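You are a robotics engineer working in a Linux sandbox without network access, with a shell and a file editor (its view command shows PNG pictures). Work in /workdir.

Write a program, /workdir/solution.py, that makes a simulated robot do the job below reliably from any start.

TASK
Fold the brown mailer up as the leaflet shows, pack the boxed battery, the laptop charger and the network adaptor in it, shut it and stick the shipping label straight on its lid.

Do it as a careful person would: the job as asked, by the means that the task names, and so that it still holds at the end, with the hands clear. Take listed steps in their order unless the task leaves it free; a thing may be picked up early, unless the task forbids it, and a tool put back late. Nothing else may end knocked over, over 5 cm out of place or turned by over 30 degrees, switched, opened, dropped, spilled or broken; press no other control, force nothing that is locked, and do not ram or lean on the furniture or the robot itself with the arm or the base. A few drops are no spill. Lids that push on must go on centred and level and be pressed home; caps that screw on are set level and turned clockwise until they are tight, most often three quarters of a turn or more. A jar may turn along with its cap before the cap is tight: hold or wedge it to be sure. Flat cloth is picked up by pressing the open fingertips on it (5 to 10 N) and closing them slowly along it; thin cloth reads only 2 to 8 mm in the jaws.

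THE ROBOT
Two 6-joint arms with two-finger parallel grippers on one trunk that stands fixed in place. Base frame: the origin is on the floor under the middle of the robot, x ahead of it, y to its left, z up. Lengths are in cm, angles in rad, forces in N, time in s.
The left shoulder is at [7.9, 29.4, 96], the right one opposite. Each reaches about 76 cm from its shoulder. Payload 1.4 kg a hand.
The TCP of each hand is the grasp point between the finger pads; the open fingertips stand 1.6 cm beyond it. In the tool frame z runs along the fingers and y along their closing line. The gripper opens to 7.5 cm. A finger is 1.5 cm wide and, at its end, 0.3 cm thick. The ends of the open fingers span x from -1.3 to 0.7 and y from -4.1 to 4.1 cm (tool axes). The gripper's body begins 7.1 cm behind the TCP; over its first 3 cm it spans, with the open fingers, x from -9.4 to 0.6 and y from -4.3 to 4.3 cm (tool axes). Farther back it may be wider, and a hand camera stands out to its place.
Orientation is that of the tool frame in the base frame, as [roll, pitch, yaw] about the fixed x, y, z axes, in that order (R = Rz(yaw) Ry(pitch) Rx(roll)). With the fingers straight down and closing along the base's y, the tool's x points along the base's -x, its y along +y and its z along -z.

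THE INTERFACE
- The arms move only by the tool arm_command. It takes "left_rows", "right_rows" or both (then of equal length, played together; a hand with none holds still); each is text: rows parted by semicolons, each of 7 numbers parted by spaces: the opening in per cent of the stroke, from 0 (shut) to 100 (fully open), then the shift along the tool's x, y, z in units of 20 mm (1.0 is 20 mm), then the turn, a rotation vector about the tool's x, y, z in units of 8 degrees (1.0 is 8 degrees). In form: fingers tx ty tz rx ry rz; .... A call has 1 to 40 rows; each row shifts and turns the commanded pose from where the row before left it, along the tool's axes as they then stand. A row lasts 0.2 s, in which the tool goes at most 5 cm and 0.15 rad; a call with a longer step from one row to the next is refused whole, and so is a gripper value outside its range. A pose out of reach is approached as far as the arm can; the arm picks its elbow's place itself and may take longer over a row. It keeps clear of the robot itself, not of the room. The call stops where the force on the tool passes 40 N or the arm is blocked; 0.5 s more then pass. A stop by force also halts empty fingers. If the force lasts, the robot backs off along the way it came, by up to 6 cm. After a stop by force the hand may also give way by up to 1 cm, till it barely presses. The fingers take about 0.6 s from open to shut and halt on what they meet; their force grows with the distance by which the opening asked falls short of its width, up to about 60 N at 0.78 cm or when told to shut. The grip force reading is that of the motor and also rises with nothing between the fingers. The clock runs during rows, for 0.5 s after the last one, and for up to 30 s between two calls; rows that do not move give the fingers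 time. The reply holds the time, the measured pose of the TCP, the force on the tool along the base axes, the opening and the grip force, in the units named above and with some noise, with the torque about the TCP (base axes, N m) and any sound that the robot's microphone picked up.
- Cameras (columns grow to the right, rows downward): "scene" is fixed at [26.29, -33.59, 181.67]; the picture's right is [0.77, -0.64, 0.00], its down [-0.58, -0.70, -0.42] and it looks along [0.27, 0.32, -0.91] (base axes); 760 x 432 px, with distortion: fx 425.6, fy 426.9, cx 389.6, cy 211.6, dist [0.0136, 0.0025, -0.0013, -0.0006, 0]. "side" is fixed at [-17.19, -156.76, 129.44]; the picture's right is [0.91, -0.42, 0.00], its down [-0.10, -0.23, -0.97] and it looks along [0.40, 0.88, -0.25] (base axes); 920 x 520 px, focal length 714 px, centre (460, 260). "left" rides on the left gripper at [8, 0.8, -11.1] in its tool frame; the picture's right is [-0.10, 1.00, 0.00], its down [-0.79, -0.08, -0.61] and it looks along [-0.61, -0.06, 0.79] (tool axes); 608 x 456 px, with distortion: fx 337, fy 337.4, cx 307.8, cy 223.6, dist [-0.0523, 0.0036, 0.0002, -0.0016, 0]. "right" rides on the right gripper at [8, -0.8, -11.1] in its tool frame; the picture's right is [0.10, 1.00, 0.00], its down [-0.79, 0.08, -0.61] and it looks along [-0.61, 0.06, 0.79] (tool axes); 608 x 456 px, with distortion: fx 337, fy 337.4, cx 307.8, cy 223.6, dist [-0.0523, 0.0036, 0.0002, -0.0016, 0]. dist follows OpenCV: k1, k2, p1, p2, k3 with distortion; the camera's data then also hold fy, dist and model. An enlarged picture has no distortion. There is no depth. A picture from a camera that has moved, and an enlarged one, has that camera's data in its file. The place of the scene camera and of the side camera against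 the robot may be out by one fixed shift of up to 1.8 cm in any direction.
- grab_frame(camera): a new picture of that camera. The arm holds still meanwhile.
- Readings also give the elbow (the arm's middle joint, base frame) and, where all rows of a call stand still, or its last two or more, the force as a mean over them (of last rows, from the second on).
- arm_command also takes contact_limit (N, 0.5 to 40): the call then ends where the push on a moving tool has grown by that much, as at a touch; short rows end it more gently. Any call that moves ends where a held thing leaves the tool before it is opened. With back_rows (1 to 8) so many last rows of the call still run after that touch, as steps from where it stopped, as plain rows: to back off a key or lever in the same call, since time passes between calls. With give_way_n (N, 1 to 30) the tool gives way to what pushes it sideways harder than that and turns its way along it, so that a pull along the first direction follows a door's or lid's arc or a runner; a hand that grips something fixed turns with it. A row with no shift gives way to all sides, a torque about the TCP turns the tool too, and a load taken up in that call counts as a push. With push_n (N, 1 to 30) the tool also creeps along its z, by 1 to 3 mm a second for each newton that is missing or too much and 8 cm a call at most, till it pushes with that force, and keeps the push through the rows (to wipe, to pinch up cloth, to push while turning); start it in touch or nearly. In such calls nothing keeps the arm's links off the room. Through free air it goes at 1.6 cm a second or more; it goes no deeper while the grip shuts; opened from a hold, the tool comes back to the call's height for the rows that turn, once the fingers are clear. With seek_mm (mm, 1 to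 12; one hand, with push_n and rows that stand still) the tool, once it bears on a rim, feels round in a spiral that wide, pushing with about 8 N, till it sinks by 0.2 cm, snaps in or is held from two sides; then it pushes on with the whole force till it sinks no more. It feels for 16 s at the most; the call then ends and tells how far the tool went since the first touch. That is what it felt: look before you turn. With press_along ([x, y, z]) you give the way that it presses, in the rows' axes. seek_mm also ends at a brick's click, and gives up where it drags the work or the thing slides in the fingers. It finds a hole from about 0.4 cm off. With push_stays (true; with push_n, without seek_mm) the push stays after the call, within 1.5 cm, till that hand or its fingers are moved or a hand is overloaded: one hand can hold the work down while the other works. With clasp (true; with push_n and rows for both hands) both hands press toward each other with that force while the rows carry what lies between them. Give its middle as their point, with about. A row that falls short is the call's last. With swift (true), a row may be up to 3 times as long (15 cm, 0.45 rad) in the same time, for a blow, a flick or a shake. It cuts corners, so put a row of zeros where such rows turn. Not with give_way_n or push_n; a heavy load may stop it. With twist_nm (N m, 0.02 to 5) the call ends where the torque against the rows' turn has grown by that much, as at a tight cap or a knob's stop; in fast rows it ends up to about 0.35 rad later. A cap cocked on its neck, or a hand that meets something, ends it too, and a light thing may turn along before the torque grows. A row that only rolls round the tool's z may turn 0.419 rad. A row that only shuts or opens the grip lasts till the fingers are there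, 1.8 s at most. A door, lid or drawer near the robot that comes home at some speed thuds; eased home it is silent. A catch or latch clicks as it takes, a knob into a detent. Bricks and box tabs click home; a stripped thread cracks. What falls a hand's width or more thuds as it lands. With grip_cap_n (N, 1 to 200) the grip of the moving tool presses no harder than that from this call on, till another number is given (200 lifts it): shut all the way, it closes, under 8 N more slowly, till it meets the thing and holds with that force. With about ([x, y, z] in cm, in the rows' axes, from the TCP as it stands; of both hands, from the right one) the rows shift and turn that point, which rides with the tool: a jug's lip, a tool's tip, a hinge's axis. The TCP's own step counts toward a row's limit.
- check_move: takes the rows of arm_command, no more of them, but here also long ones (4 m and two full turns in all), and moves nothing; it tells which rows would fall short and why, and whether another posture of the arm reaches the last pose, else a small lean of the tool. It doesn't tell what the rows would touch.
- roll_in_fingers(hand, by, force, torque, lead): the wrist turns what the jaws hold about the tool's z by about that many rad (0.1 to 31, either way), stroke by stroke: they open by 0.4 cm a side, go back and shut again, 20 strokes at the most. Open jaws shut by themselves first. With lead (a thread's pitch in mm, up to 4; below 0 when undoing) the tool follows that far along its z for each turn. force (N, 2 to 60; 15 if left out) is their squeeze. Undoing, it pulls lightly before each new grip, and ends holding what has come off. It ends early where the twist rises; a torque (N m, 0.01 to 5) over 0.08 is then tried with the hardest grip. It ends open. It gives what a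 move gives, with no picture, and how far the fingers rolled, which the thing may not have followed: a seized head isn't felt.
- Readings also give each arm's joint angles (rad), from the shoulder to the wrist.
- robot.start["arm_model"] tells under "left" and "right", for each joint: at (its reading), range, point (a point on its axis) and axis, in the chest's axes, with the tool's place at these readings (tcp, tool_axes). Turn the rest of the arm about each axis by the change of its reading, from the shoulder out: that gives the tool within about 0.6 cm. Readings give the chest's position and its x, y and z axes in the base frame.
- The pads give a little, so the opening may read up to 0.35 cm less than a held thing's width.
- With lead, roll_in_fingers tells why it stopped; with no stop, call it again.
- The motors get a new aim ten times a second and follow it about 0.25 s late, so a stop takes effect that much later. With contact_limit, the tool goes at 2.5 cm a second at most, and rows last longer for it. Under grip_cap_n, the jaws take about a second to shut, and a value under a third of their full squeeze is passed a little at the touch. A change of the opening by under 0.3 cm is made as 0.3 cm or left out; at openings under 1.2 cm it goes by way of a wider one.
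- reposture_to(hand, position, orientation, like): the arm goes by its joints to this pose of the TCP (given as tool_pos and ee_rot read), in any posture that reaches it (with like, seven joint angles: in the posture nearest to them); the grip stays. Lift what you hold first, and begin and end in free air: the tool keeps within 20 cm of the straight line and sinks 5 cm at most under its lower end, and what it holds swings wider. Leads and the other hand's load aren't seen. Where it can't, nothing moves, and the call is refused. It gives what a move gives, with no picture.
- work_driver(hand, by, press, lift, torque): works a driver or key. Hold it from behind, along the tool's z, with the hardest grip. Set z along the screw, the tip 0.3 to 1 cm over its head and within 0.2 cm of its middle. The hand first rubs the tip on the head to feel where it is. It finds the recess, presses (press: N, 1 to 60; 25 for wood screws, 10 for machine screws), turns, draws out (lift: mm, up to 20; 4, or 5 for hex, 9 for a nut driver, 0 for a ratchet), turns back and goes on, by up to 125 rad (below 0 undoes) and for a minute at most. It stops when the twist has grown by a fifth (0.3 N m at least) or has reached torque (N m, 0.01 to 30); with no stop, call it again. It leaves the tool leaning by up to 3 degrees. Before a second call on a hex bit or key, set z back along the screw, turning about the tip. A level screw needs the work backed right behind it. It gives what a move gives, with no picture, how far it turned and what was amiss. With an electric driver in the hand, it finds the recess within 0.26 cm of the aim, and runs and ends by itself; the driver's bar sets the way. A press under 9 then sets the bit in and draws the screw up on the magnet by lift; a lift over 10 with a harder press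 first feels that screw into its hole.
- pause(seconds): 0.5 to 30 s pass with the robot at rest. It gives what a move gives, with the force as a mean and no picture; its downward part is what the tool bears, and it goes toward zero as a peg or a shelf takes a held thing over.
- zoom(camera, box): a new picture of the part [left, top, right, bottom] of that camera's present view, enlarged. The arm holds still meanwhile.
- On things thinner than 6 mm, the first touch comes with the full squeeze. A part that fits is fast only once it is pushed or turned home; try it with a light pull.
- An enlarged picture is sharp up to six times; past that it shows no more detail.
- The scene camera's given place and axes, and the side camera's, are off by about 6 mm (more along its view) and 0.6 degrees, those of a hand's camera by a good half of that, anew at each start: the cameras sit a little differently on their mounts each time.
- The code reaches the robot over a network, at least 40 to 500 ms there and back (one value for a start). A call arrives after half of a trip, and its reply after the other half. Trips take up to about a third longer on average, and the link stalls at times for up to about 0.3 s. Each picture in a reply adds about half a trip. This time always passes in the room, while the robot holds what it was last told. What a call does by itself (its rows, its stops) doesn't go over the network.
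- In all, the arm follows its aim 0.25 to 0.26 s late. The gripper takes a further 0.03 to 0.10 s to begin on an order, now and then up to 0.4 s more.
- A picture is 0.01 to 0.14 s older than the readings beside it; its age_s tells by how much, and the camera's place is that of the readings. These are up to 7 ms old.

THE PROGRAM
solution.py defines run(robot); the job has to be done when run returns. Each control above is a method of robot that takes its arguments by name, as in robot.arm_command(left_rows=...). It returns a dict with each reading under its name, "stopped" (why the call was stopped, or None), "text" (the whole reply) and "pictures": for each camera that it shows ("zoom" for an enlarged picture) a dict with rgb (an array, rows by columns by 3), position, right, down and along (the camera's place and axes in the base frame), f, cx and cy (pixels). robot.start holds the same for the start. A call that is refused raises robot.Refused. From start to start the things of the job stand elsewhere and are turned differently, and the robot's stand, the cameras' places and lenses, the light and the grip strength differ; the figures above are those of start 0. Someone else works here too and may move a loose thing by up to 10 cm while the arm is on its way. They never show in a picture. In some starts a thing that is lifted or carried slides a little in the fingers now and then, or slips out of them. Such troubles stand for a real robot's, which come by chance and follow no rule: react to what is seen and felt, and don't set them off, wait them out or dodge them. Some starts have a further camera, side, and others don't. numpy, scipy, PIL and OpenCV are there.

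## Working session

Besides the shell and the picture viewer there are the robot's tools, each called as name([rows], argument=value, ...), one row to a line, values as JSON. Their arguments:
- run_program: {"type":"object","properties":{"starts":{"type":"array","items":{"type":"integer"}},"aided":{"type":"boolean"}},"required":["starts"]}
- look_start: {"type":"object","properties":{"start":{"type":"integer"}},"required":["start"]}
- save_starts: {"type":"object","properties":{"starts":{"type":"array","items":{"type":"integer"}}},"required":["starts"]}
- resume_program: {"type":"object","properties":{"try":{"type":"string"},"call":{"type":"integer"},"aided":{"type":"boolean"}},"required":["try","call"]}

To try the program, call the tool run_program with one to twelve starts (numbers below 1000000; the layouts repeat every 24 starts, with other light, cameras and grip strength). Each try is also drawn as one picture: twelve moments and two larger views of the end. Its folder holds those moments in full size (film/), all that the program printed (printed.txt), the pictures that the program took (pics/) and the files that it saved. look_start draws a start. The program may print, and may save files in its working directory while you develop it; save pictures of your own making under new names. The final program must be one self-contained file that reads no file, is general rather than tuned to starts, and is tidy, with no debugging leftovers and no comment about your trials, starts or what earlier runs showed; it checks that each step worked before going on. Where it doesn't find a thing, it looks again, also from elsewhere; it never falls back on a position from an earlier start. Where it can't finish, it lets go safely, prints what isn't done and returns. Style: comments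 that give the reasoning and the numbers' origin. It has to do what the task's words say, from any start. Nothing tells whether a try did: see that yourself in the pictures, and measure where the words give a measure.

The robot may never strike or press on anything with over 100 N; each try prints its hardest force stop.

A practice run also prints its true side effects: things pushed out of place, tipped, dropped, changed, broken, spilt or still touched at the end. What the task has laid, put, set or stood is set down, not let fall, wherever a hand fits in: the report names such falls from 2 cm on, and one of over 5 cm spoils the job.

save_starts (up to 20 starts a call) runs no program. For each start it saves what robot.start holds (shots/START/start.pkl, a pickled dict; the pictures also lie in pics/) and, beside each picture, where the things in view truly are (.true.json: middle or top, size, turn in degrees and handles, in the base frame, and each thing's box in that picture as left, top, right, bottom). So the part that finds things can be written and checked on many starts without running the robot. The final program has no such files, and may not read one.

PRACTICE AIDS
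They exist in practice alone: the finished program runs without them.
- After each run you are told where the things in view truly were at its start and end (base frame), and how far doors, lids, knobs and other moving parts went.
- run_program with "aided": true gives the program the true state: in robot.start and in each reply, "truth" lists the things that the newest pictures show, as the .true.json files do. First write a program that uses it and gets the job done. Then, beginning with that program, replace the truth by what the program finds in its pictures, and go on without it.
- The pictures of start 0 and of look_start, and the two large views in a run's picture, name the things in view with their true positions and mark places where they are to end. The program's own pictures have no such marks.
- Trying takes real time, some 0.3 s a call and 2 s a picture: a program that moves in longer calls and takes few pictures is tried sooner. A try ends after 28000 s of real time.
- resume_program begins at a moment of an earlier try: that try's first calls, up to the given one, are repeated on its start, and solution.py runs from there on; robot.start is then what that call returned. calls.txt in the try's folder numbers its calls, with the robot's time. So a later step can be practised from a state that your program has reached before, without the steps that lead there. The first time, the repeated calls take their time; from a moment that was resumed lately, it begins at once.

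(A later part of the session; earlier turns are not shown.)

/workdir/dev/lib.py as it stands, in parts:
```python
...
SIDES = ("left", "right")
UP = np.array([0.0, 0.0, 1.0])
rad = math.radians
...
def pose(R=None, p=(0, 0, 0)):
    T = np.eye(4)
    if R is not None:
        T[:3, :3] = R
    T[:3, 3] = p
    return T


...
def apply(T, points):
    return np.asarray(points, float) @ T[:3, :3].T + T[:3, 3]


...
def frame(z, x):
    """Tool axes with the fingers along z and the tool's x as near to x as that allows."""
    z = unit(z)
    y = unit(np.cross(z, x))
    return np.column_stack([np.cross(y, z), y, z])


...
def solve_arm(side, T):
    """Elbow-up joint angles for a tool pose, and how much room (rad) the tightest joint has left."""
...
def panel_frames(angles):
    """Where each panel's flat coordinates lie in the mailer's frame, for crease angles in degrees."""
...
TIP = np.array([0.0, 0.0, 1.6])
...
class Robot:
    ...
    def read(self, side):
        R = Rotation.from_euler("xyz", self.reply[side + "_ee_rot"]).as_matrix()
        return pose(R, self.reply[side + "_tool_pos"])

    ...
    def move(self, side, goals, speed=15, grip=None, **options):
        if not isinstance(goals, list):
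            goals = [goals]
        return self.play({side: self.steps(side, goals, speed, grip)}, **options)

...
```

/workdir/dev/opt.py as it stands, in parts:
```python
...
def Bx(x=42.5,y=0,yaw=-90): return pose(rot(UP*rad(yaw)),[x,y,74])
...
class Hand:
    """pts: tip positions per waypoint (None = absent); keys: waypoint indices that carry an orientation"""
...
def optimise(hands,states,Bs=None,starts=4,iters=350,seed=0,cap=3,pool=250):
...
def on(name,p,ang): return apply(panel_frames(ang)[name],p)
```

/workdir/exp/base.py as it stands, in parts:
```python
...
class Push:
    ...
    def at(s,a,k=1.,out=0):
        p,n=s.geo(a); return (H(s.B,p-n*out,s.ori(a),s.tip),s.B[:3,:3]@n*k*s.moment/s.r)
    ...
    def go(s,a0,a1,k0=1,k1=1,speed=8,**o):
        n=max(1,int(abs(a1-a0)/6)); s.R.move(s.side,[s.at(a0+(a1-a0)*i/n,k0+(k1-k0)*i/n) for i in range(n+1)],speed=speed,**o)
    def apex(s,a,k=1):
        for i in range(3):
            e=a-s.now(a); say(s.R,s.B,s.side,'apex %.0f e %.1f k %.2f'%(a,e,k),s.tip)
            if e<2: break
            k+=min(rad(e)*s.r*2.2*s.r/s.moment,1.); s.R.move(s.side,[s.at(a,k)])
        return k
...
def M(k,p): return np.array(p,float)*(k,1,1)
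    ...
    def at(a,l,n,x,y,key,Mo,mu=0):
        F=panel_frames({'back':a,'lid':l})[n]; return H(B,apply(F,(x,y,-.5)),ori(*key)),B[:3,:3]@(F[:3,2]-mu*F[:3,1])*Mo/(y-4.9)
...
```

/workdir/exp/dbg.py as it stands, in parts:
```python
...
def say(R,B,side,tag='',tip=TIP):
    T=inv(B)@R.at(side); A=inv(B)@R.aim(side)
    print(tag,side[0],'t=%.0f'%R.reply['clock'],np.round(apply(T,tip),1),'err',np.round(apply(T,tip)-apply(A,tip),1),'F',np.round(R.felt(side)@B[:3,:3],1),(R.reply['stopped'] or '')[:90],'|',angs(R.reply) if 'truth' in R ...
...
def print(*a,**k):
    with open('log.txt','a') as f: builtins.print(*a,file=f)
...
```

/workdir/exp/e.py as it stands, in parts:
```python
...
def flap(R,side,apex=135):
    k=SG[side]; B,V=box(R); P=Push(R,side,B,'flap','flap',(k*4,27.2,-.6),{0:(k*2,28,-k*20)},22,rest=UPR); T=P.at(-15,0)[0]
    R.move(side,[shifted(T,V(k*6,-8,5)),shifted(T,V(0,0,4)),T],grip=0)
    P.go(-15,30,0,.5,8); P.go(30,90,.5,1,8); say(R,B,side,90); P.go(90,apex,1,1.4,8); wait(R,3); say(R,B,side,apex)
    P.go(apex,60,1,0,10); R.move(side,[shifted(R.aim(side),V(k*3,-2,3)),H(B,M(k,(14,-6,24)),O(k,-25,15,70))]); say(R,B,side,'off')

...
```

resume_program(try="054_start4", call=160, aided=true)

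```text
start 4: the program ran to its end; ended at 516 s after 49 calls; force stops 0; side effects: none; picture: runs/057_start4/film.png
truly, at the start (base frame, cm): brown mailer middle [45.3, 2.2, 74.1], turned -81.0 degrees; boxed battery middle [56.8, 41.1, 74.8], turned -91.0 degrees; brown mailer inside top [45.7, 2.2, 74.3], turned -81.0 degrees; laptop charger middle [33.1, 35.3, 75.1], turned 85.0 degrees; network adaptor middle [58.2, -16.3, 74.8], turned 33.0 degrees; shipping label middle [58.4, -30.0, 81.5], turned -102.0 degrees; brown mailer left front ear middle [35.1, 12.9, 74.1], turned to -0.0 degrees (shut 90.0, open 0.0); brown mailer left inner wall middle [42.0, 23.8, 74.1], turned to 0.0 degrees (shut 90.0, open 0.0); brown mailer left wall top middle [42.6, 19.9, 74.1], turned to 0.0 degrees (shut 90.0, open 0.0); brown mailer left outer wall middle [43.2, 16.0, 74.1], turned to -0.0 degrees (shut 90.0, open 0.0); brown mailer left back ear middle [51.7, 15.4, 74.1], turned to 0.0 degrees (shut 90.0, open 0.0); brown mailer front wall middle [36.8, 0.9, 74.1], turned to -0.0 degrees (shut 90.0, open 0.0); brown mailer left lid wing middle [60.1, 16.4, 74.1], turned to 0.0 degrees (shut 90.0, open 0.0); brown mailer back wall middle [53.7, 3.4, 74.1], turned to -0.0 degrees (shut 90.0, open 0.0); brown mailer right inner wall middle [48.5, -19.5, 74.1], turned to 0.0 degrees (shut 90.0, open 0.0); brown mailer right front ear middle [38.8, -11.1, 74.1], turned to -0.0 degrees (shut 90.0, open 0.0)
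truly, at the end (base frame, cm): brown mailer middle [45.0, 1.9, 74.1], turned -76.0 degrees; boxed battery middle [56.8, 41.1, 74.8], turned -91.0 degrees; brown mailer inside top [45.4, 2.0, 74.3], turned -76.0 degrees; laptop charger middle [33.1, 35.3, 75.1], turned 85.0 degrees; network adaptor middle [58.2, -16.3, 74.8], turned 33.0 degrees; shipping label middle [58.4, -30.0, 81.5], turned -102.0 degrees; brown mailer left lid wing middle [45.2, 11.9, 86.2], turned to 81.7 degrees (shut 90.0, open 0.0); brown mailer left wall top middle [42.6, 11.7, 81.5], turned to 87.2 degrees (shut 90.0, open 0.0); brown mailer left outer wall middle [42.5, 12.0, 77.8], turned to 89.6 degrees (shut 90.0, open 0.0); brown mailer left front ear middle [39.9, 11.0, 77.7], turned to 89.4 degrees (shut 90.0, open 0.0); brown mailer left inner wall middle [42.7, 11.3, 77.9], turned to 92.2 degrees (shut 90.0, open 0.0); brown mailer right wall top middle [47.4, -7.8, 81.4], turned to 93.9 degrees (shut 90.0, open 0.0); brown mailer right front ear middle [44.8, -8.5, 77.7], turned to 89.4 degrees (shut 90.0, open 0.0); brown mailer right lid wing middle [49.9, -6.8, 86.2], turned to 79.5 degrees (shut 90.0, open 0.0); brown mailer right outer wall middle [47.5, -8.1, 77.8], turned to 89.6 degrees (shut 90.0, open 0.0); brown mailer right inner wall middle [47.4, -7.4, 77.8], turned to 85.5 degrees (shut 90.0, open 0.0)
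truly, parts that move: brown mailer left front ear turns from 90 (shut) to 0 (open) degrees: -0 at the start, -0 to 89.4 on the way, 89.4 at the end; brown mailer left inner wall turns from 90 (shut) to 0 (open) degrees: 0 at the start, 0 to 92.2 on the way, 92.2 at the end; brown mailer left wall top turns from 90 (shut) to 0 (open) degrees: 0 at the start, 0 to 87.4 on the way, 87.2 at the end; brown mailer left outer wall turns from 90 (shut) to 0 (open) degrees: -0 at the start, -0 to 89.7 on the way, 89.6 at the end; brown mailer left back ear turns from 90 (shut) to 0 (open) degrees: 0 at the start, 0 to 89.4 on the way, 89.4 at the end; brown mailer front wall turns from 90 (shut) to 0 (open) degrees: -0 at the start, -0 to 89.4 on the way, 89.4 at the end; brown mailer left lid wing turns from 90 (shut) to 0 (open) degrees: 0 at the start, -0.2 to 142.7 on the way, 81.7 at the end; brown mailer back wall turns from 90 (shut) to 0 (open) degrees: -0 at the start, -0 to 91 on the way, 89.1 at the end
```

```bash
cd /workdir; dev/log 200
```

```text
== wing1
lid w0.24 g52 l t=394 [-7.7 5.1 11.2] err [0.1 0.1 -0.3] F [-0.6 -0.2 -7.] | 42.0 1.1 74.2 -92.0 0 | bw=90
140 r t=410 [6. 1.8 11.8] err [0.2 0.4 -0.1] F [-2.4 1.8 0.4] | 42.0 1.1 74.2 -92.0 0 | bw~89 rlw=139
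off r t=416 [22. -4.9 16.] err [-0. 0.1 -0.] F [0.1 0. 0.1] | 42.0 1.1 74.2 -92.0 0 | bw=90 rlw~80
90 r t=426 [3.7 1.8 19.] err [-0.3 2.1 1.3] F [-0.6 -2.3 -5.4] | 41.7 1.3 74.2 -94.0 0 | bw=90 l=2 rlw=80 tf=53
135 r t=431 [3.2 4.9 17.1] err [-0.8 4.1 3.5] F [-1.4 0.7 -8.6] | 41.7 1.3 74.2 -94.0 0 | bw=90 llw=2 l=2 rlw=80 tf=43
off r t=438 [13.9 -5.8 23.9] err [-0.1 0.2 -0.1] F [0. -0.5 0.9] | 41.8 1.2 74.2 -94.0 0 | bw=91 rlw~80 tf=26
== wing2
pinch w0.24 g52 r t=445 [6.2 -5.1 4.3] err [0.2 -0. -0.] F [-0.2 0.1 -15.3] | 41.8 1.2 74.1 -93.0 0 | bw~91 rlw~80 tf~26
140 l t=470 [-5.9 1.8 12.] err [-0.1 0.4 0.1] F [2.2 2.2 0.5] | 41.8 1.2 74.2 -94.0 1 | bw~91 llw=143 l=-2 rlw~80 tf~26
off l t=476 [-21.9 -4.9 16.] err [0.1 0.1 -0.] F [-0.3 -0.2 0.5] | 41.8 1.2 74.3 -94.0 1 | bw=90 llw=82 rlw=80 tf~26
== tuck1
hold l t=488 [-10.5 -3.3 7.4] err [-0.3 0.1 -0.2] F [1.3 0.2 -11.9] | 41.7 1.2 74.1 -94.0 0 | bw=90 llw=82 rlw=80 tf~26
28 r t=493 [0.4 -2.5 13.4] err [0.4 -1.1 -0.9] F [0.2 0.4 0.9] | 45.0 1.9 74.3 -76.0 2 | bw~87 llw=82 rlw=80 tf=25
(33, 100, 5, 3.8)w6.00 g0 r t=494 [0.7 -2.1 10.9] err [0.7 -1.3 -1.4] F [0.4 0.2 1.] | 45.0 1.9 74.1 -76.0 0 | bw~89 llw=82 rlw=80 tf~25
(36, 120, 4.8, 4.2)w4.92 g0 r t=496 [0.7 -1.7 9.8] err [0.7 -1.5 -1.6] F [0.5 0.1 1.3] | 45.0 1.9 74.1 -76.0 0 | bw~89 llw=82 rlw~80 tf~25
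(48, 121, 4.6, 4.4)w4.92 g0 r t=497 [0.8 -2.4 8.5] err [0.8 -1.6 -1.7] F [0.5 0.1 0.9] | 45.0 1.9 74.1 -76.0 0 | bw~89 llw=82 rlw~80 tf~25
(58, 119, 3.8, 4.2)w4.32 g0 r t=499 [0.8 -2.8 7.9] err [0.8 -1.5 -1.7] F [0.7 -0.1 1.1] | 45.0 1.9 74.1 -76.0 0 | bw~89 llw=82 rlw~80 tf~25
78 r t=500 [1.4 -6.3 5.4] err [1.4 -1.7 -2.1] F [-1. 0.7 -1.2] | 45.0 1.9 74.1 -76.0 0 | bw~89 llw=82 rlw~80 tf~25
90 r t=505 [3.9 -8.8 1.6] err [3.9 -3.4 -4.6] F [-0.9 0.8 -1.8] | 45.0 1.9 74.1 -76.0 0 | bw~89 llw=82 rlw~80 tf~25
off r t=511 [22.1 -5.1 16.1] err [0.1 -0.1 0.1] F [-0.7 0.3 -1.] | 45.0 1.9 74.1 -76.0 0 | bw=89 llw=82 rlw~80 tf~25
end r t=516 [19.3 -15. 16.1] err [0.1 -0.1 0.1] F [-0.6 0.5 -0.9] | 45.0 1.9 74.1 -76.0 0 | bw~89 llw=82 rlw=80 tf~25
```

```bash
cd /workdir; cat > /tmp/o2.py <<'E'
from opt import *
base={'front':89,'back':89,**{s+' '+n:90 for s in SIDES for n in('front ear','back ear','outer','top','inner')}}
Bs=[Bx(40,0),Bx(43.5,0)]
F=(-10,15,40,90,120,140); st=[{**base,'right wing':78,'flap':a} for a in F]
for X in (4,6):
    optimise([Hand('left',(-7.8,5.05,11.5),op=4,skip=('left wing','lid'),lo=(51,-1,89.99),hi=(52,-.99,90.01)),
          Hand('right',[on('flap',(X,27.3,-.5),a) for a in st],keys=(0,3,5),zone=1.,lo=(-70,-30,-70),hi=(30,60,120))],st,Bs,starts=2,iters=250,pool=80)
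E
dev/py /tmp/o2.py
```

```text
-1.4  l [[51, -1, 90]] r [[5, 41, 9], [7, 32, -39], [8, 32, -39]] r:flap@0=-1.1 l:flap@5=3.7 r:lid@5=4.1 l:room@0=4.3
-1.4  l [[52, -1, 90]] r [[-18, 11, -6], [-8, 10, -16], [-15, 18, -15]] r:flap@1=-1.2 r:room@0=-1.1 r:lid@5=1.6 r:right wing@5=2.4
-1.3  l [[52, -1, 90]] r [[-48, -9, 94], [-37, -4, 94], [-34, -2, 93]] r:flap@0=-1.1 r:room@0=-0.9 r:right wing@5=2.2 r:lid@5=2.5
-1.3  l [[51, -1, 90]] r [[-18, 10, -7], [1, 14, -14], [-5, 18, -16]] r:flap@0=-1.1 r:room@0=0.2 r:lid@5=2.0 r:right wing@5=2.8
```

```bash
cd /workdir; python3 - <<'E'
s=open('exp/base.py').read()
s=s.replace("    def apex(s,a,k=1):","""    def lead(s,a0,a1,step=15,cap=14,speed=8):
        s.corr=getattr(s,'corr',np.zeros(3))
        def W(a):
            Q=s.B[:3,:3]@panel_frames({**s.rest,s.crease:a})[s.panel][:3,:3]; T,F=s.at(a,np.interp(a,(0,45,90,140),(.2,.75,1,1.3))); F=F+Q@s.corr
            return T,F*min(1,cap/np.linalg.norm(F)),Q
        A=np.linspace(a0,a1,int(np.ceil(abs(a1-a0)/step))+1); out=''
        for a,b in zip(A,A[1:]):
            for i in range(3):
                s.R.move(s.side,[W(c)[:2] for c in (np.linspace(a,b,4)[1:] if i==0 else [b])],speed=speed); T,F,Q=W(b)
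                e=(apply(T,s.tip)-apply(s.R.at(s.side),s.tip))@Q; s.corr=s.corr+2*(e-np.clip(e,-.15,.15))
                if np.linalg.norm(e)<.6: break
            out+=' %.0f:%d:%.0f'%(b,i,np.linalg.norm(F))
        print('  lead',out,s.corr.round(1))
    def apex(s,a,k=1):""")
open('exp/base.py','w').write(s)
s=open('exp/e.py').read()
s=s.replace("P.go(-15,30,0,.5,8); P.go(30,90,.5,1,8); say(R,B,side,90); P.go(90,apex,1,1.4,8); wait","P.lead(-15,apex); wait").replace("{0:(k*2,28,-k*20)}","{0:(k*2,22,-k*20),90:(k*6,30,-k*30)}")
open('exp/e.py','w').write(s)
E
POSE="42 1.2 -90" dev/b 54:roll2
```

```text
resume 054_start4 call 160
      1 !! tight right -0.4 [0.58 0.98 0.24 1.62 0.24 0.89]
```

resume_program(try="054_start4", call=160, aided=true)

```text
start 4: the program ran to its end; ended at 529 s after 63 calls; force stops 0; side effects: none; picture: runs/058_start4/film.png
truly, at the start (base frame, cm): brown mailer middle [45.3, 2.2, 74.1], turned -81.0 degrees; boxed battery middle [56.8, 41.1, 74.8], turned -91.0 degrees; brown mailer inside top [45.7, 2.2, 74.3], turned -81.0 degrees; laptop charger middle [33.1, 35.3, 75.1], turned 85.0 degrees; network adaptor middle [58.2, -16.3, 74.8], turned 33.0 degrees; shipping label middle [58.4, -30.0, 81.5], turned -102.0 degrees; brown mailer left front ear middle [35.1, 12.9, 74.1], turned to -0.0 degrees (shut 90.0, open 0.0); brown mailer left inner wall middle [42.0, 23.8, 74.1], turned to 0.0 degrees (shut 90.0, open 0.0); brown mailer left wall top middle [42.6, 19.9, 74.1], turned to 0.0 degrees (shut 90.0, open 0.0); brown mailer left outer wall middle [43.2, 16.0, 74.1], turned to -0.0 degrees (shut 90.0, open 0.0); brown mailer left back ear middle [51.7, 15.4, 74.1], turned to 0.0 degrees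 (shut 90.0, open 0.0); brown mailer front wall middle [36.8, 0.9, 74.1], turned to -0.0 degrees (shut 90.0, open 0.0); brown mailer left lid wing middle [60.1, 16.4, 74.1], turned to 0.0 degrees (shut 90.0, open 0.0); brown mailer back wall middle [53.7, 3.4, 74.1], turned to -0.0 degrees (shut 90.0, open 0.0); brown mailer right inner wall middle [48.5, -19.5, 74.1], turned to 0.0 degrees (shut 90.0, open 0.0); brown mailer right front ear middle [38.8, -11.1, 74.1], turned to -0.0 degrees (shut 90.0, open 0.0)
truly, at the end (base frame, cm): brown mailer middle [38.2, -0.1, 74.2], turned -114.0 degrees; boxed battery middle [56.8, 41.1, 74.8], turned -91.0 degrees; laptop charger middle [33.1, 35.3, 75.1], turned 85.0 degrees; network adaptor middle [58.2, -16.3, 74.8], turned 33.0 degrees; shipping label middle [58.4, -30.0, 81.5], turned -102.0 degrees; brown mailer right lid wing middle [35.4, -9.5, 85.5], turned to 79.4 degrees (shut 90.0, open 0.0); brown mailer right wall top middle [34.0, -9.2, 81.4], turned to 94.9 degrees (shut 90.0, open 0.0); brown mailer right back ear middle [36.5, -10.3, 77.6], turned to 89.4 degrees (shut 90.0, open 0.0); brown mailer left lid wing middle [43.3, 7.9, 85.5], turned to 86.3 degrees (shut 90.0, open 0.0); brown mailer right outer wall middle [33.9, -9.5, 77.8], turned to 89.7 degrees (shut 90.0, open 0.0); brown mailer left wall top middle [42.3, 9.0, 81.5], turned to 87.3 degrees (shut 90.0, open 0.0); brown mailer right inner wall middle [34.2, -8.9, 77.8], turned to 84.5 degrees (shut 90.0, open 0.0); brown mailer right front ear middle [31.5, -8.1, 77.7], turned to 89.4 degrees (shut 90.0, open 0.0); brown mailer left front ear middle [39.8, 10.1, 77.7], turned to 89.4 degrees (shut 90.0, open 0.0); brown mailer left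 outer wall middle [42.5, 9.3, 77.8], turned to 89.6 degrees (shut 90.0, open 0.0); brown mailer left inner wall middle [42.2, 8.7, 77.9], turned to 92.1 degrees (shut 90.0, open 0.0)
truly, parts that move: brown mailer left front ear turns from 90 (shut) to 0 (open) degrees: -0 at the start, -0 to 89.7 on the way, 89.4 at the end; brown mailer left inner wall turns from 90 (shut) to 0 (open) degrees: 0 at the start, 0 to 92.1 on the way, 92.1 at the end; brown mailer left wall top turns from 90 (shut) to 0 (open) degrees: 0 at the start, 0 to 87.4 on the way, 87.3 at the end; brown mailer left outer wall turns from 90 (shut) to 0 (open) degrees: -0 at the start, -0 to 90.1 on the way, 89.6 at the end; brown mailer left back ear turns from 90 (shut) to 0 (open) degrees: 0 at the start, 0 to 89.7 on the way, 89.4 at the end; brown mailer front wall turns from 90 (shut) to 0 (open) degrees: -0 at the start, -0 to 90.4 on the way, 89.5 at the end; brown mailer left lid wing turns from 90 (shut) to 0 (open) degrees: 0 at the start, -0.4 to 151.5 on the way, 86.3 at the end; brown mailer back wall turns from 90 (shut) to 0 (open) degrees: -0 at the start, -0 to 91.1 on the way, 91 at the end
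```

```bash
cd /workdir; dev/log 200
```

```text
== wing1
lid w0.24 g52 l t=394 [-7.7 5.1 11.2] err [0.1 0.1 -0.3] F [-0.6 -0.2 -7.] | 42.0 1.1 74.2 -92.0 0 | bw=90
140 r t=410 [6. 1.8 11.7] err [0.2 0.4 -0.2] F [-2. 1.7 0.7] | 42.0 1.1 74.2 -92.0 0 | bw~89 rlw=140
off r t=417 [22. -4.8 16.] err [-0. 0.2 -0.] F [0.2 -0.1 0.3] | 42.0 1.2 74.2 -92.0 0 | bw=90 rlw~80
!! tight right -0.37 [0.58 0.98 0.24 1.63 0.25 0.93]
 lead 0:1:1 15:0:2 30:0:3 45:0:4 60:0:4 75:2:1 90:2:4 105:0:5 120:2:4 135:0:4 [-2. 0.3 -1.4]
135 r t=443 [4.4 0.8 13.7] err [0.4 0. 0.2] F [-2.3 2.5 -3.8] | 41.9 1.2 74.2 -93.0 1 | bw~89 l=2 rlw=80 tf=130
off r t=450 [13.9 -5.9 23.8] err [-0.1 0.1 -0.2] F [0. -0.2 0.9] | 41.9 1.2 74.2 -93.0 1 | bw=90 rlw~80 tf=76
== wing2
pinch w0.21 g52 r t=457 [6.3 -5.3 4.1] err [0.3 -0.2 -0.2] F [-0.1 0. -14.4] | 41.9 1.2 74.1 -93.0 0 | bw~90 rlw~80 tf~76
140 l t=481 [-6. 2. 11.9] err [-0.2 0.6 0.] F [1.8 1.4 0.7] | 41.8 1.2 74.3 -93.0 2 | bw~92 llw=151 rlw~80 tf~76
off l t=488 [-22. -4.7 16.] err [0. 0.3 -0.] F [-0.1 -0.3 0.5] | 41.8 1.2 74.3 -93.0 2 | bw=90 llw~86 rlw=80 tf=76
== tuck1
hold l t=500 [-10.5 -3.3 7.3] err [-0.4 0.1 -0.3] F [1.1 0.1 -11.7] | 41.6 1.2 74.1 -94.0 0 | bw=90 llw=86 rlw~80 tf=76
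28 r t=505 [0. -0.4 14.9] err [0. 0.9 0.6] F [-1.2 -2.2 -2.3] | 41.6 1.2 74.2 -94.0 0 | bw~91 llw=86 l=13 rlw=80 tf=88
(33, 100, 5, 3.8)w5.82 g1 r t=506 [-0.2 -0.1 13.1] err [-0.2 0.7 0.7] F [-0.9 -1.3 -3.1] | 41.3 1.1 74.1 -96.0 0 | bw~91 llw=86 l=15 rlw=80 tf=116
(36, 120, 4.8, 4.2)w4.89 g1 r t=508 [-0.3 0.6 12.3] err [-0.3 0.8 0.9] F [-0.8 -1.1 -3.2] | 41.2 1.0 74.1 -96.0 0 | bw=91 llw=86 l=13 rlw=80 tf=132
(48, 121, 4.6, 4.4)w5.55 g48 r t=510 [-0.3 0.2 11.] err [-0.3 1. 0.7] F [0.7 -2.3 -1.4] | 41.1 1.0 74.2 -97.0 0 | bw=91 llw=86 l=16 rlw=80 tf=128
(58, 119, 3.8, 4.2)w5.25 g48 r t=511 [-0.2 0.1 10.6] err [-0.2 1.4 0.9] F [0.9 -3.4 -0.7] | 40.9 1.0 74.2 -97.0 1 | bw=91 llw=86 l=19 rlw=80 tf=132
78 r t=513 [-0.5 -1.7 10.5] err [-0.5 3. 3.] F [-3. -1.9 -7.3] | 40.9 0.9 74.6 -97.0 5 | bw=91 llw=86 l=20 rlw~80 tf=96
90 r t=518 [-0.4 -1.4 10.1] err [-0.4 3.9 3.9] F [-6. -0.4 -14.7] | 40.9 0.9 74.5 -97.0 4 | bw=91 llw=86 l=20 rlw~80 tf=99
off r t=523 [22.1 -5.2 16.] err [0.1 -0.2 -0.] F [-0.5 0.2 -0.2] | 38.2 -0.1 74.2 -114.0 0 | bw=91 llw=86 l~20 rlw=79 tf~99
end r t=528 [19.9 5.3 16.] err [0.1 -0.1 0.] F [-0.6 0. -0.4] | 38.2 -0.1 74.2 -114.0 0 | bw~91 llw=86 l~9 rlw=79 tf~76
```

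```bash
cd /workdir; cat > /tmp/o2.py <<'E'
from opt import *
base={'front':89,'back':89,**{s+' '+n:90 for s in SIDES for n in('front ear','back ear','outer','top','inner')}}
Bs=[Bx(40,0),Bx(43.5,0)]
W=(-20,45,90,140,170); st=[{**base,'right wing':98,'flap':76,'left wing':w} for w in W]
optimise([Hand('right',(6,-4.9,4.3),op=4,skip=('front','flap'),lo=(-20,0,89.99),hi=(-19,.01,90.01)),
          Hand('left',[on('left wing',(-14.2,16.6,-.6),a) for a in st],keys=(0,4),lo=(20,0,-40),hi=(75,70,60))],st,Bs,starts=2,iters=200,pool=60)
E
dev/py /tmp/o2.py
```

```text
-1.1  r [[-19, 0, 90]] l [[45, 42, 60], [45, 43, 60]] r:right wing@0=-0.6 l:flap@4=0.5 l:left wing@0=0.7 l:lid@4=1.2
-1.1  r [[-19, 0, 90]] l [[49, 41, 42], [47, 41, 42]] r:right wing@0=-0.6 l:flap@4=0.1 l:left wing@4=0.4 l:lid@4=0.4
```

```bash
cd /workdir; cat > /tmp/o3.py <<'E'
from opt import *
import json,glob
def things(n):
    out={}
    for f in sorted(glob.glob(f'/workdir/shots/{n}/pics/*.true.json')):
        t=json.load(open(f)); t=t if isinstance(t,list) else t.get('things',t)
        for x in t: out.setdefault(x['name'],x)
    return out
for n in range(24):
    t=things(n); m=t['brown mailer']; s='%2d M(%.0f,%.0f,%.0f)'%(n,*m['centre'][:2],m['yaw'])
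    for name in ('boxed battery','laptop charger','network adaptor'):
        if name not in t: s+=' %s --'%name[0]; continue
        x=t[name]; c=np.array(x['centre']); side='left' if c[1]>0 else 'right'; best=[]
        for flip in (0,180):
            a=rad(x['yaw']+flip); u=np.array([np.cos(a),np.sin(a),0])
            for tl in (0,10,20,30,-10,-20,-30):
                z=-UP*np.cos(rad(tl))-u*np.sin(rad(tl)); Rm=frame(z,u)
                r=min(solve_arm(side,pose(Rm,np.array([c[0],c[1],74.5+h])-Rm@TIP))[1] for h in (0,4))
                if r>.08: best.append(tl); break
        s+=' %s(%.0f,%.0f,%.0f)%s'%(name[0],c[0],c[1],x['yaw'],best)
    x=t.get('shipping label'); s+=' L(%.0f,%.0f,%.0f)'%(*x['centre'][:2],x['yaw']) if x else ''
    print(s.replace(', ',','))
E
dev/py /tmp/o3.py
```

```text
 0 M(46,-1,-62) b(57,28,120)[10,-20] l(38,41,-105)[0,-10] n(36,-33,10)[0] L(70,-27,-128)
 1 M(48,-4,-110) b(57,28,23)[10] l(48,43,1)[0] n(31,-29,145)[0] L(55,-39,-70)
 2 M(41,6,-86) b(59,35,-123)[20] l(40,42,-35)[-20,0] n(55,-20,161)[10] L(65,-32,-76)
 3 M(42,2,-100) b(57,43,141)[20] l(62,25,-168)[20] n(37,-32,8)[0] L(47,-37,-77)
 4 M(45,2,-81) b(57,41,-91)[10,0] l(33,35,85)[0,0] n(58,-16,33)[20] L(58,-30,-102)
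 5 M(44,1,-82) b(65,30,63)[] l(50,38,159)[0] n(44,-38,30)[0] L(55,-40,-96)
 6 M(44,9,-87) b(60,38,-166)[20] l(43,40,39)[0] n(49,-24,16)[0] L(64,-38,-79)
 7 M(47,6,-113) b(65,27,-83)[] l(47,36,17)[0] n(57,-28,-5)[10] L(68,-27,-126)
 8 M(31,4,-106) b(51,36,78)[0,0] l(37,41,-82)[0,0] n(29,-42,-94)[0,0] L(53,-28,-69)
 9 M(46,7,-110) b(55,42,57)[10] l(35,47,-83)[0,0] n(50,-25,17)[0] L(54,-37,-91)
10 M(38,-4,-88) b(36,38,-99)[0,0] l(62,20,-177)[30] n(30,-34,-54)[-30,0] L(62,-24,-93)
11 M(40,-12,32) b(55,27,155)[10] l(30,32,-147)[0] n(26,-32,41)[-20,0] L(43,-39,-81)
12 M(52,8,109) b(67,27,-3)[30] l(50,36,153)[0] n(39,-50,136)[0] L(66,-36,-115)
13 M(38,-10,-78) b(50,28,94)[0,0] l(40,40,-1)[0] n(55,-29,130)[0] L(55,-45,-94)
14 M(48,2,-120) b(52,40,109)[0,0] l(31,43,69)[0] n(37,-33,-91)[0,0] L(56,-30,-108)
15 M(51,16,54) b(55,46,23)[10] l(36,46,-72)[0,0] n(32,-28,62)[-10,0] L(46,-30,-97)
16 M(39,-4,-78) b(59,26,80)[] l(45,34,121)[0,0] n(54,-23,-92)[0,0] L(43,-46,-65)
17 M(46,11,-131) b(56,42,-80)[10,0] l(40,38,157)[0] n(35,-16,-124)[0] L(45,-29,-65)
18 M(46,-21,-16) b(41,26,-12)[0] l(30,11,158)[0] n(28,-37,95)[0,0] L(35,-38,-115)
19 M(49,1,122) b(58,31,-99)[20,0] l(48,28,51)[-30,0] n(45,-30,129)[0,-30] L(60,-41,-73)
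20 M(37,-7,-110) b(37,28,-160)[0] l(55,23,133)[10] n(36,-51,-155)[0,-10] L(56,-42,-63)
21 M(43,-4,-93) b(51,34,-162)[0] l(67,39,41)[] n(52,-43,-47)[0] L(70,-31,-102)
22 M(36,-4,-111) b(34,34,-35)[0] l(27,18,-158)[0,-10] n(31,-45,-108)[0,0] L(48,-42,-56)
23 M(36,-7,-80) b(55,22,-170)[10] l(33,30,22)[0] n(31,-36,-91)[0,0] L(37,-46,-94)
```

View /workdir/pics/tops0.png

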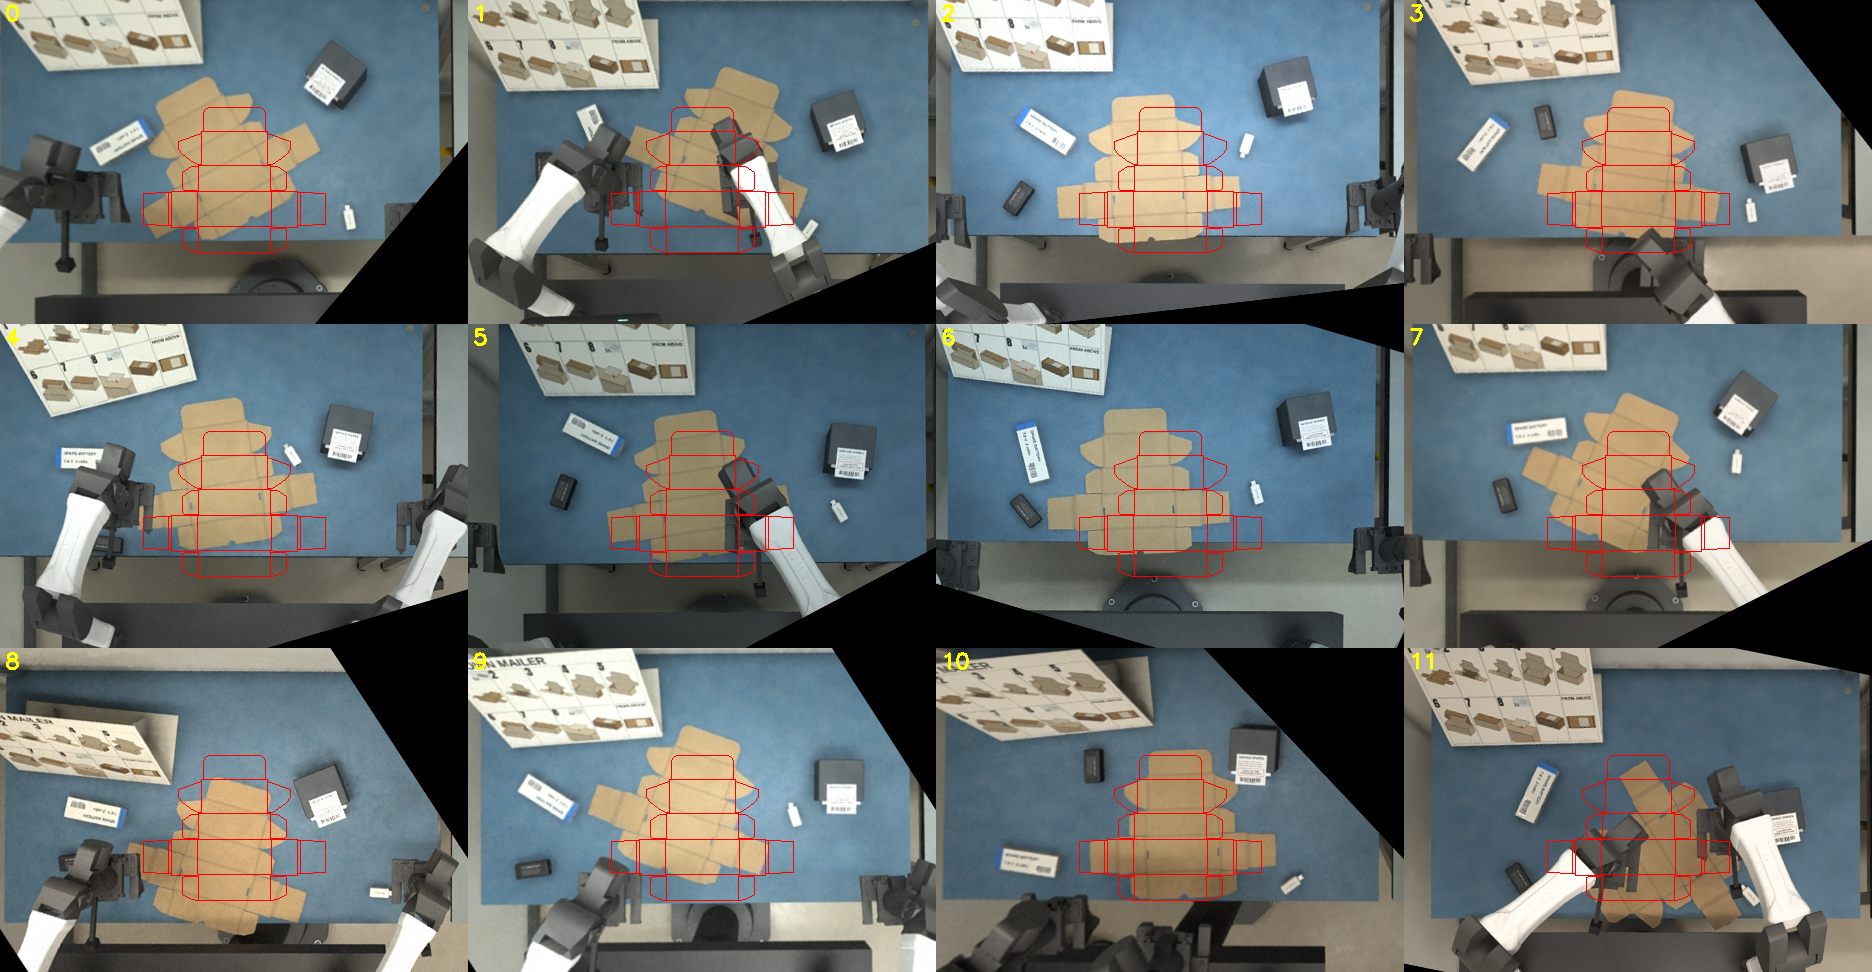

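```bash
cd /workdir; ls; ls src exp dev; wc -l src/* exp/*; cat dev/b
```

```text
build.py
dev
exp
pics
runs
shots
solution.py
src
start0
dev:
b
cal6.pkl
calfit.py
calmodel.py
calsave.py
dry.py
hand.py
kin0.py
last
lib.py
log
opt.py
ov.py
p1.py
plan.py
probe.py
py
rect.py
sheet.py
stiff.py
tops.py
util.py

exp:
base.py
cal.py
cal4.py
dbg.py
e.py
fold.py

src:
10_geom.py
20_mailer.py
25_body.py
30_motion.py
35_plan.py
  115 src/10_geom.py
   98 src/20_mailer.py
   81 src/25_body.py
  156 src/30_motion.py
   66 src/35_plan.py
  175 exp/base.py
   24 exp/cal.py
    6 exp/cal4.py
   80 exp/dbg.py
   41 exp/e.py
   35 exp/fold.py
  877 total
#!/bin/bash
cd /workdir; python3 build.py exp/dbg.py exp/cal4.py exp/base.py exp/e.py "$@" && python3 dev/dry.py 4 ${POSE:-42.1 1.4 -89} 2>&1 | grep -v trunk | grep "!!\|Error\|, in [a-z]" | uniq -c | tail -12
```

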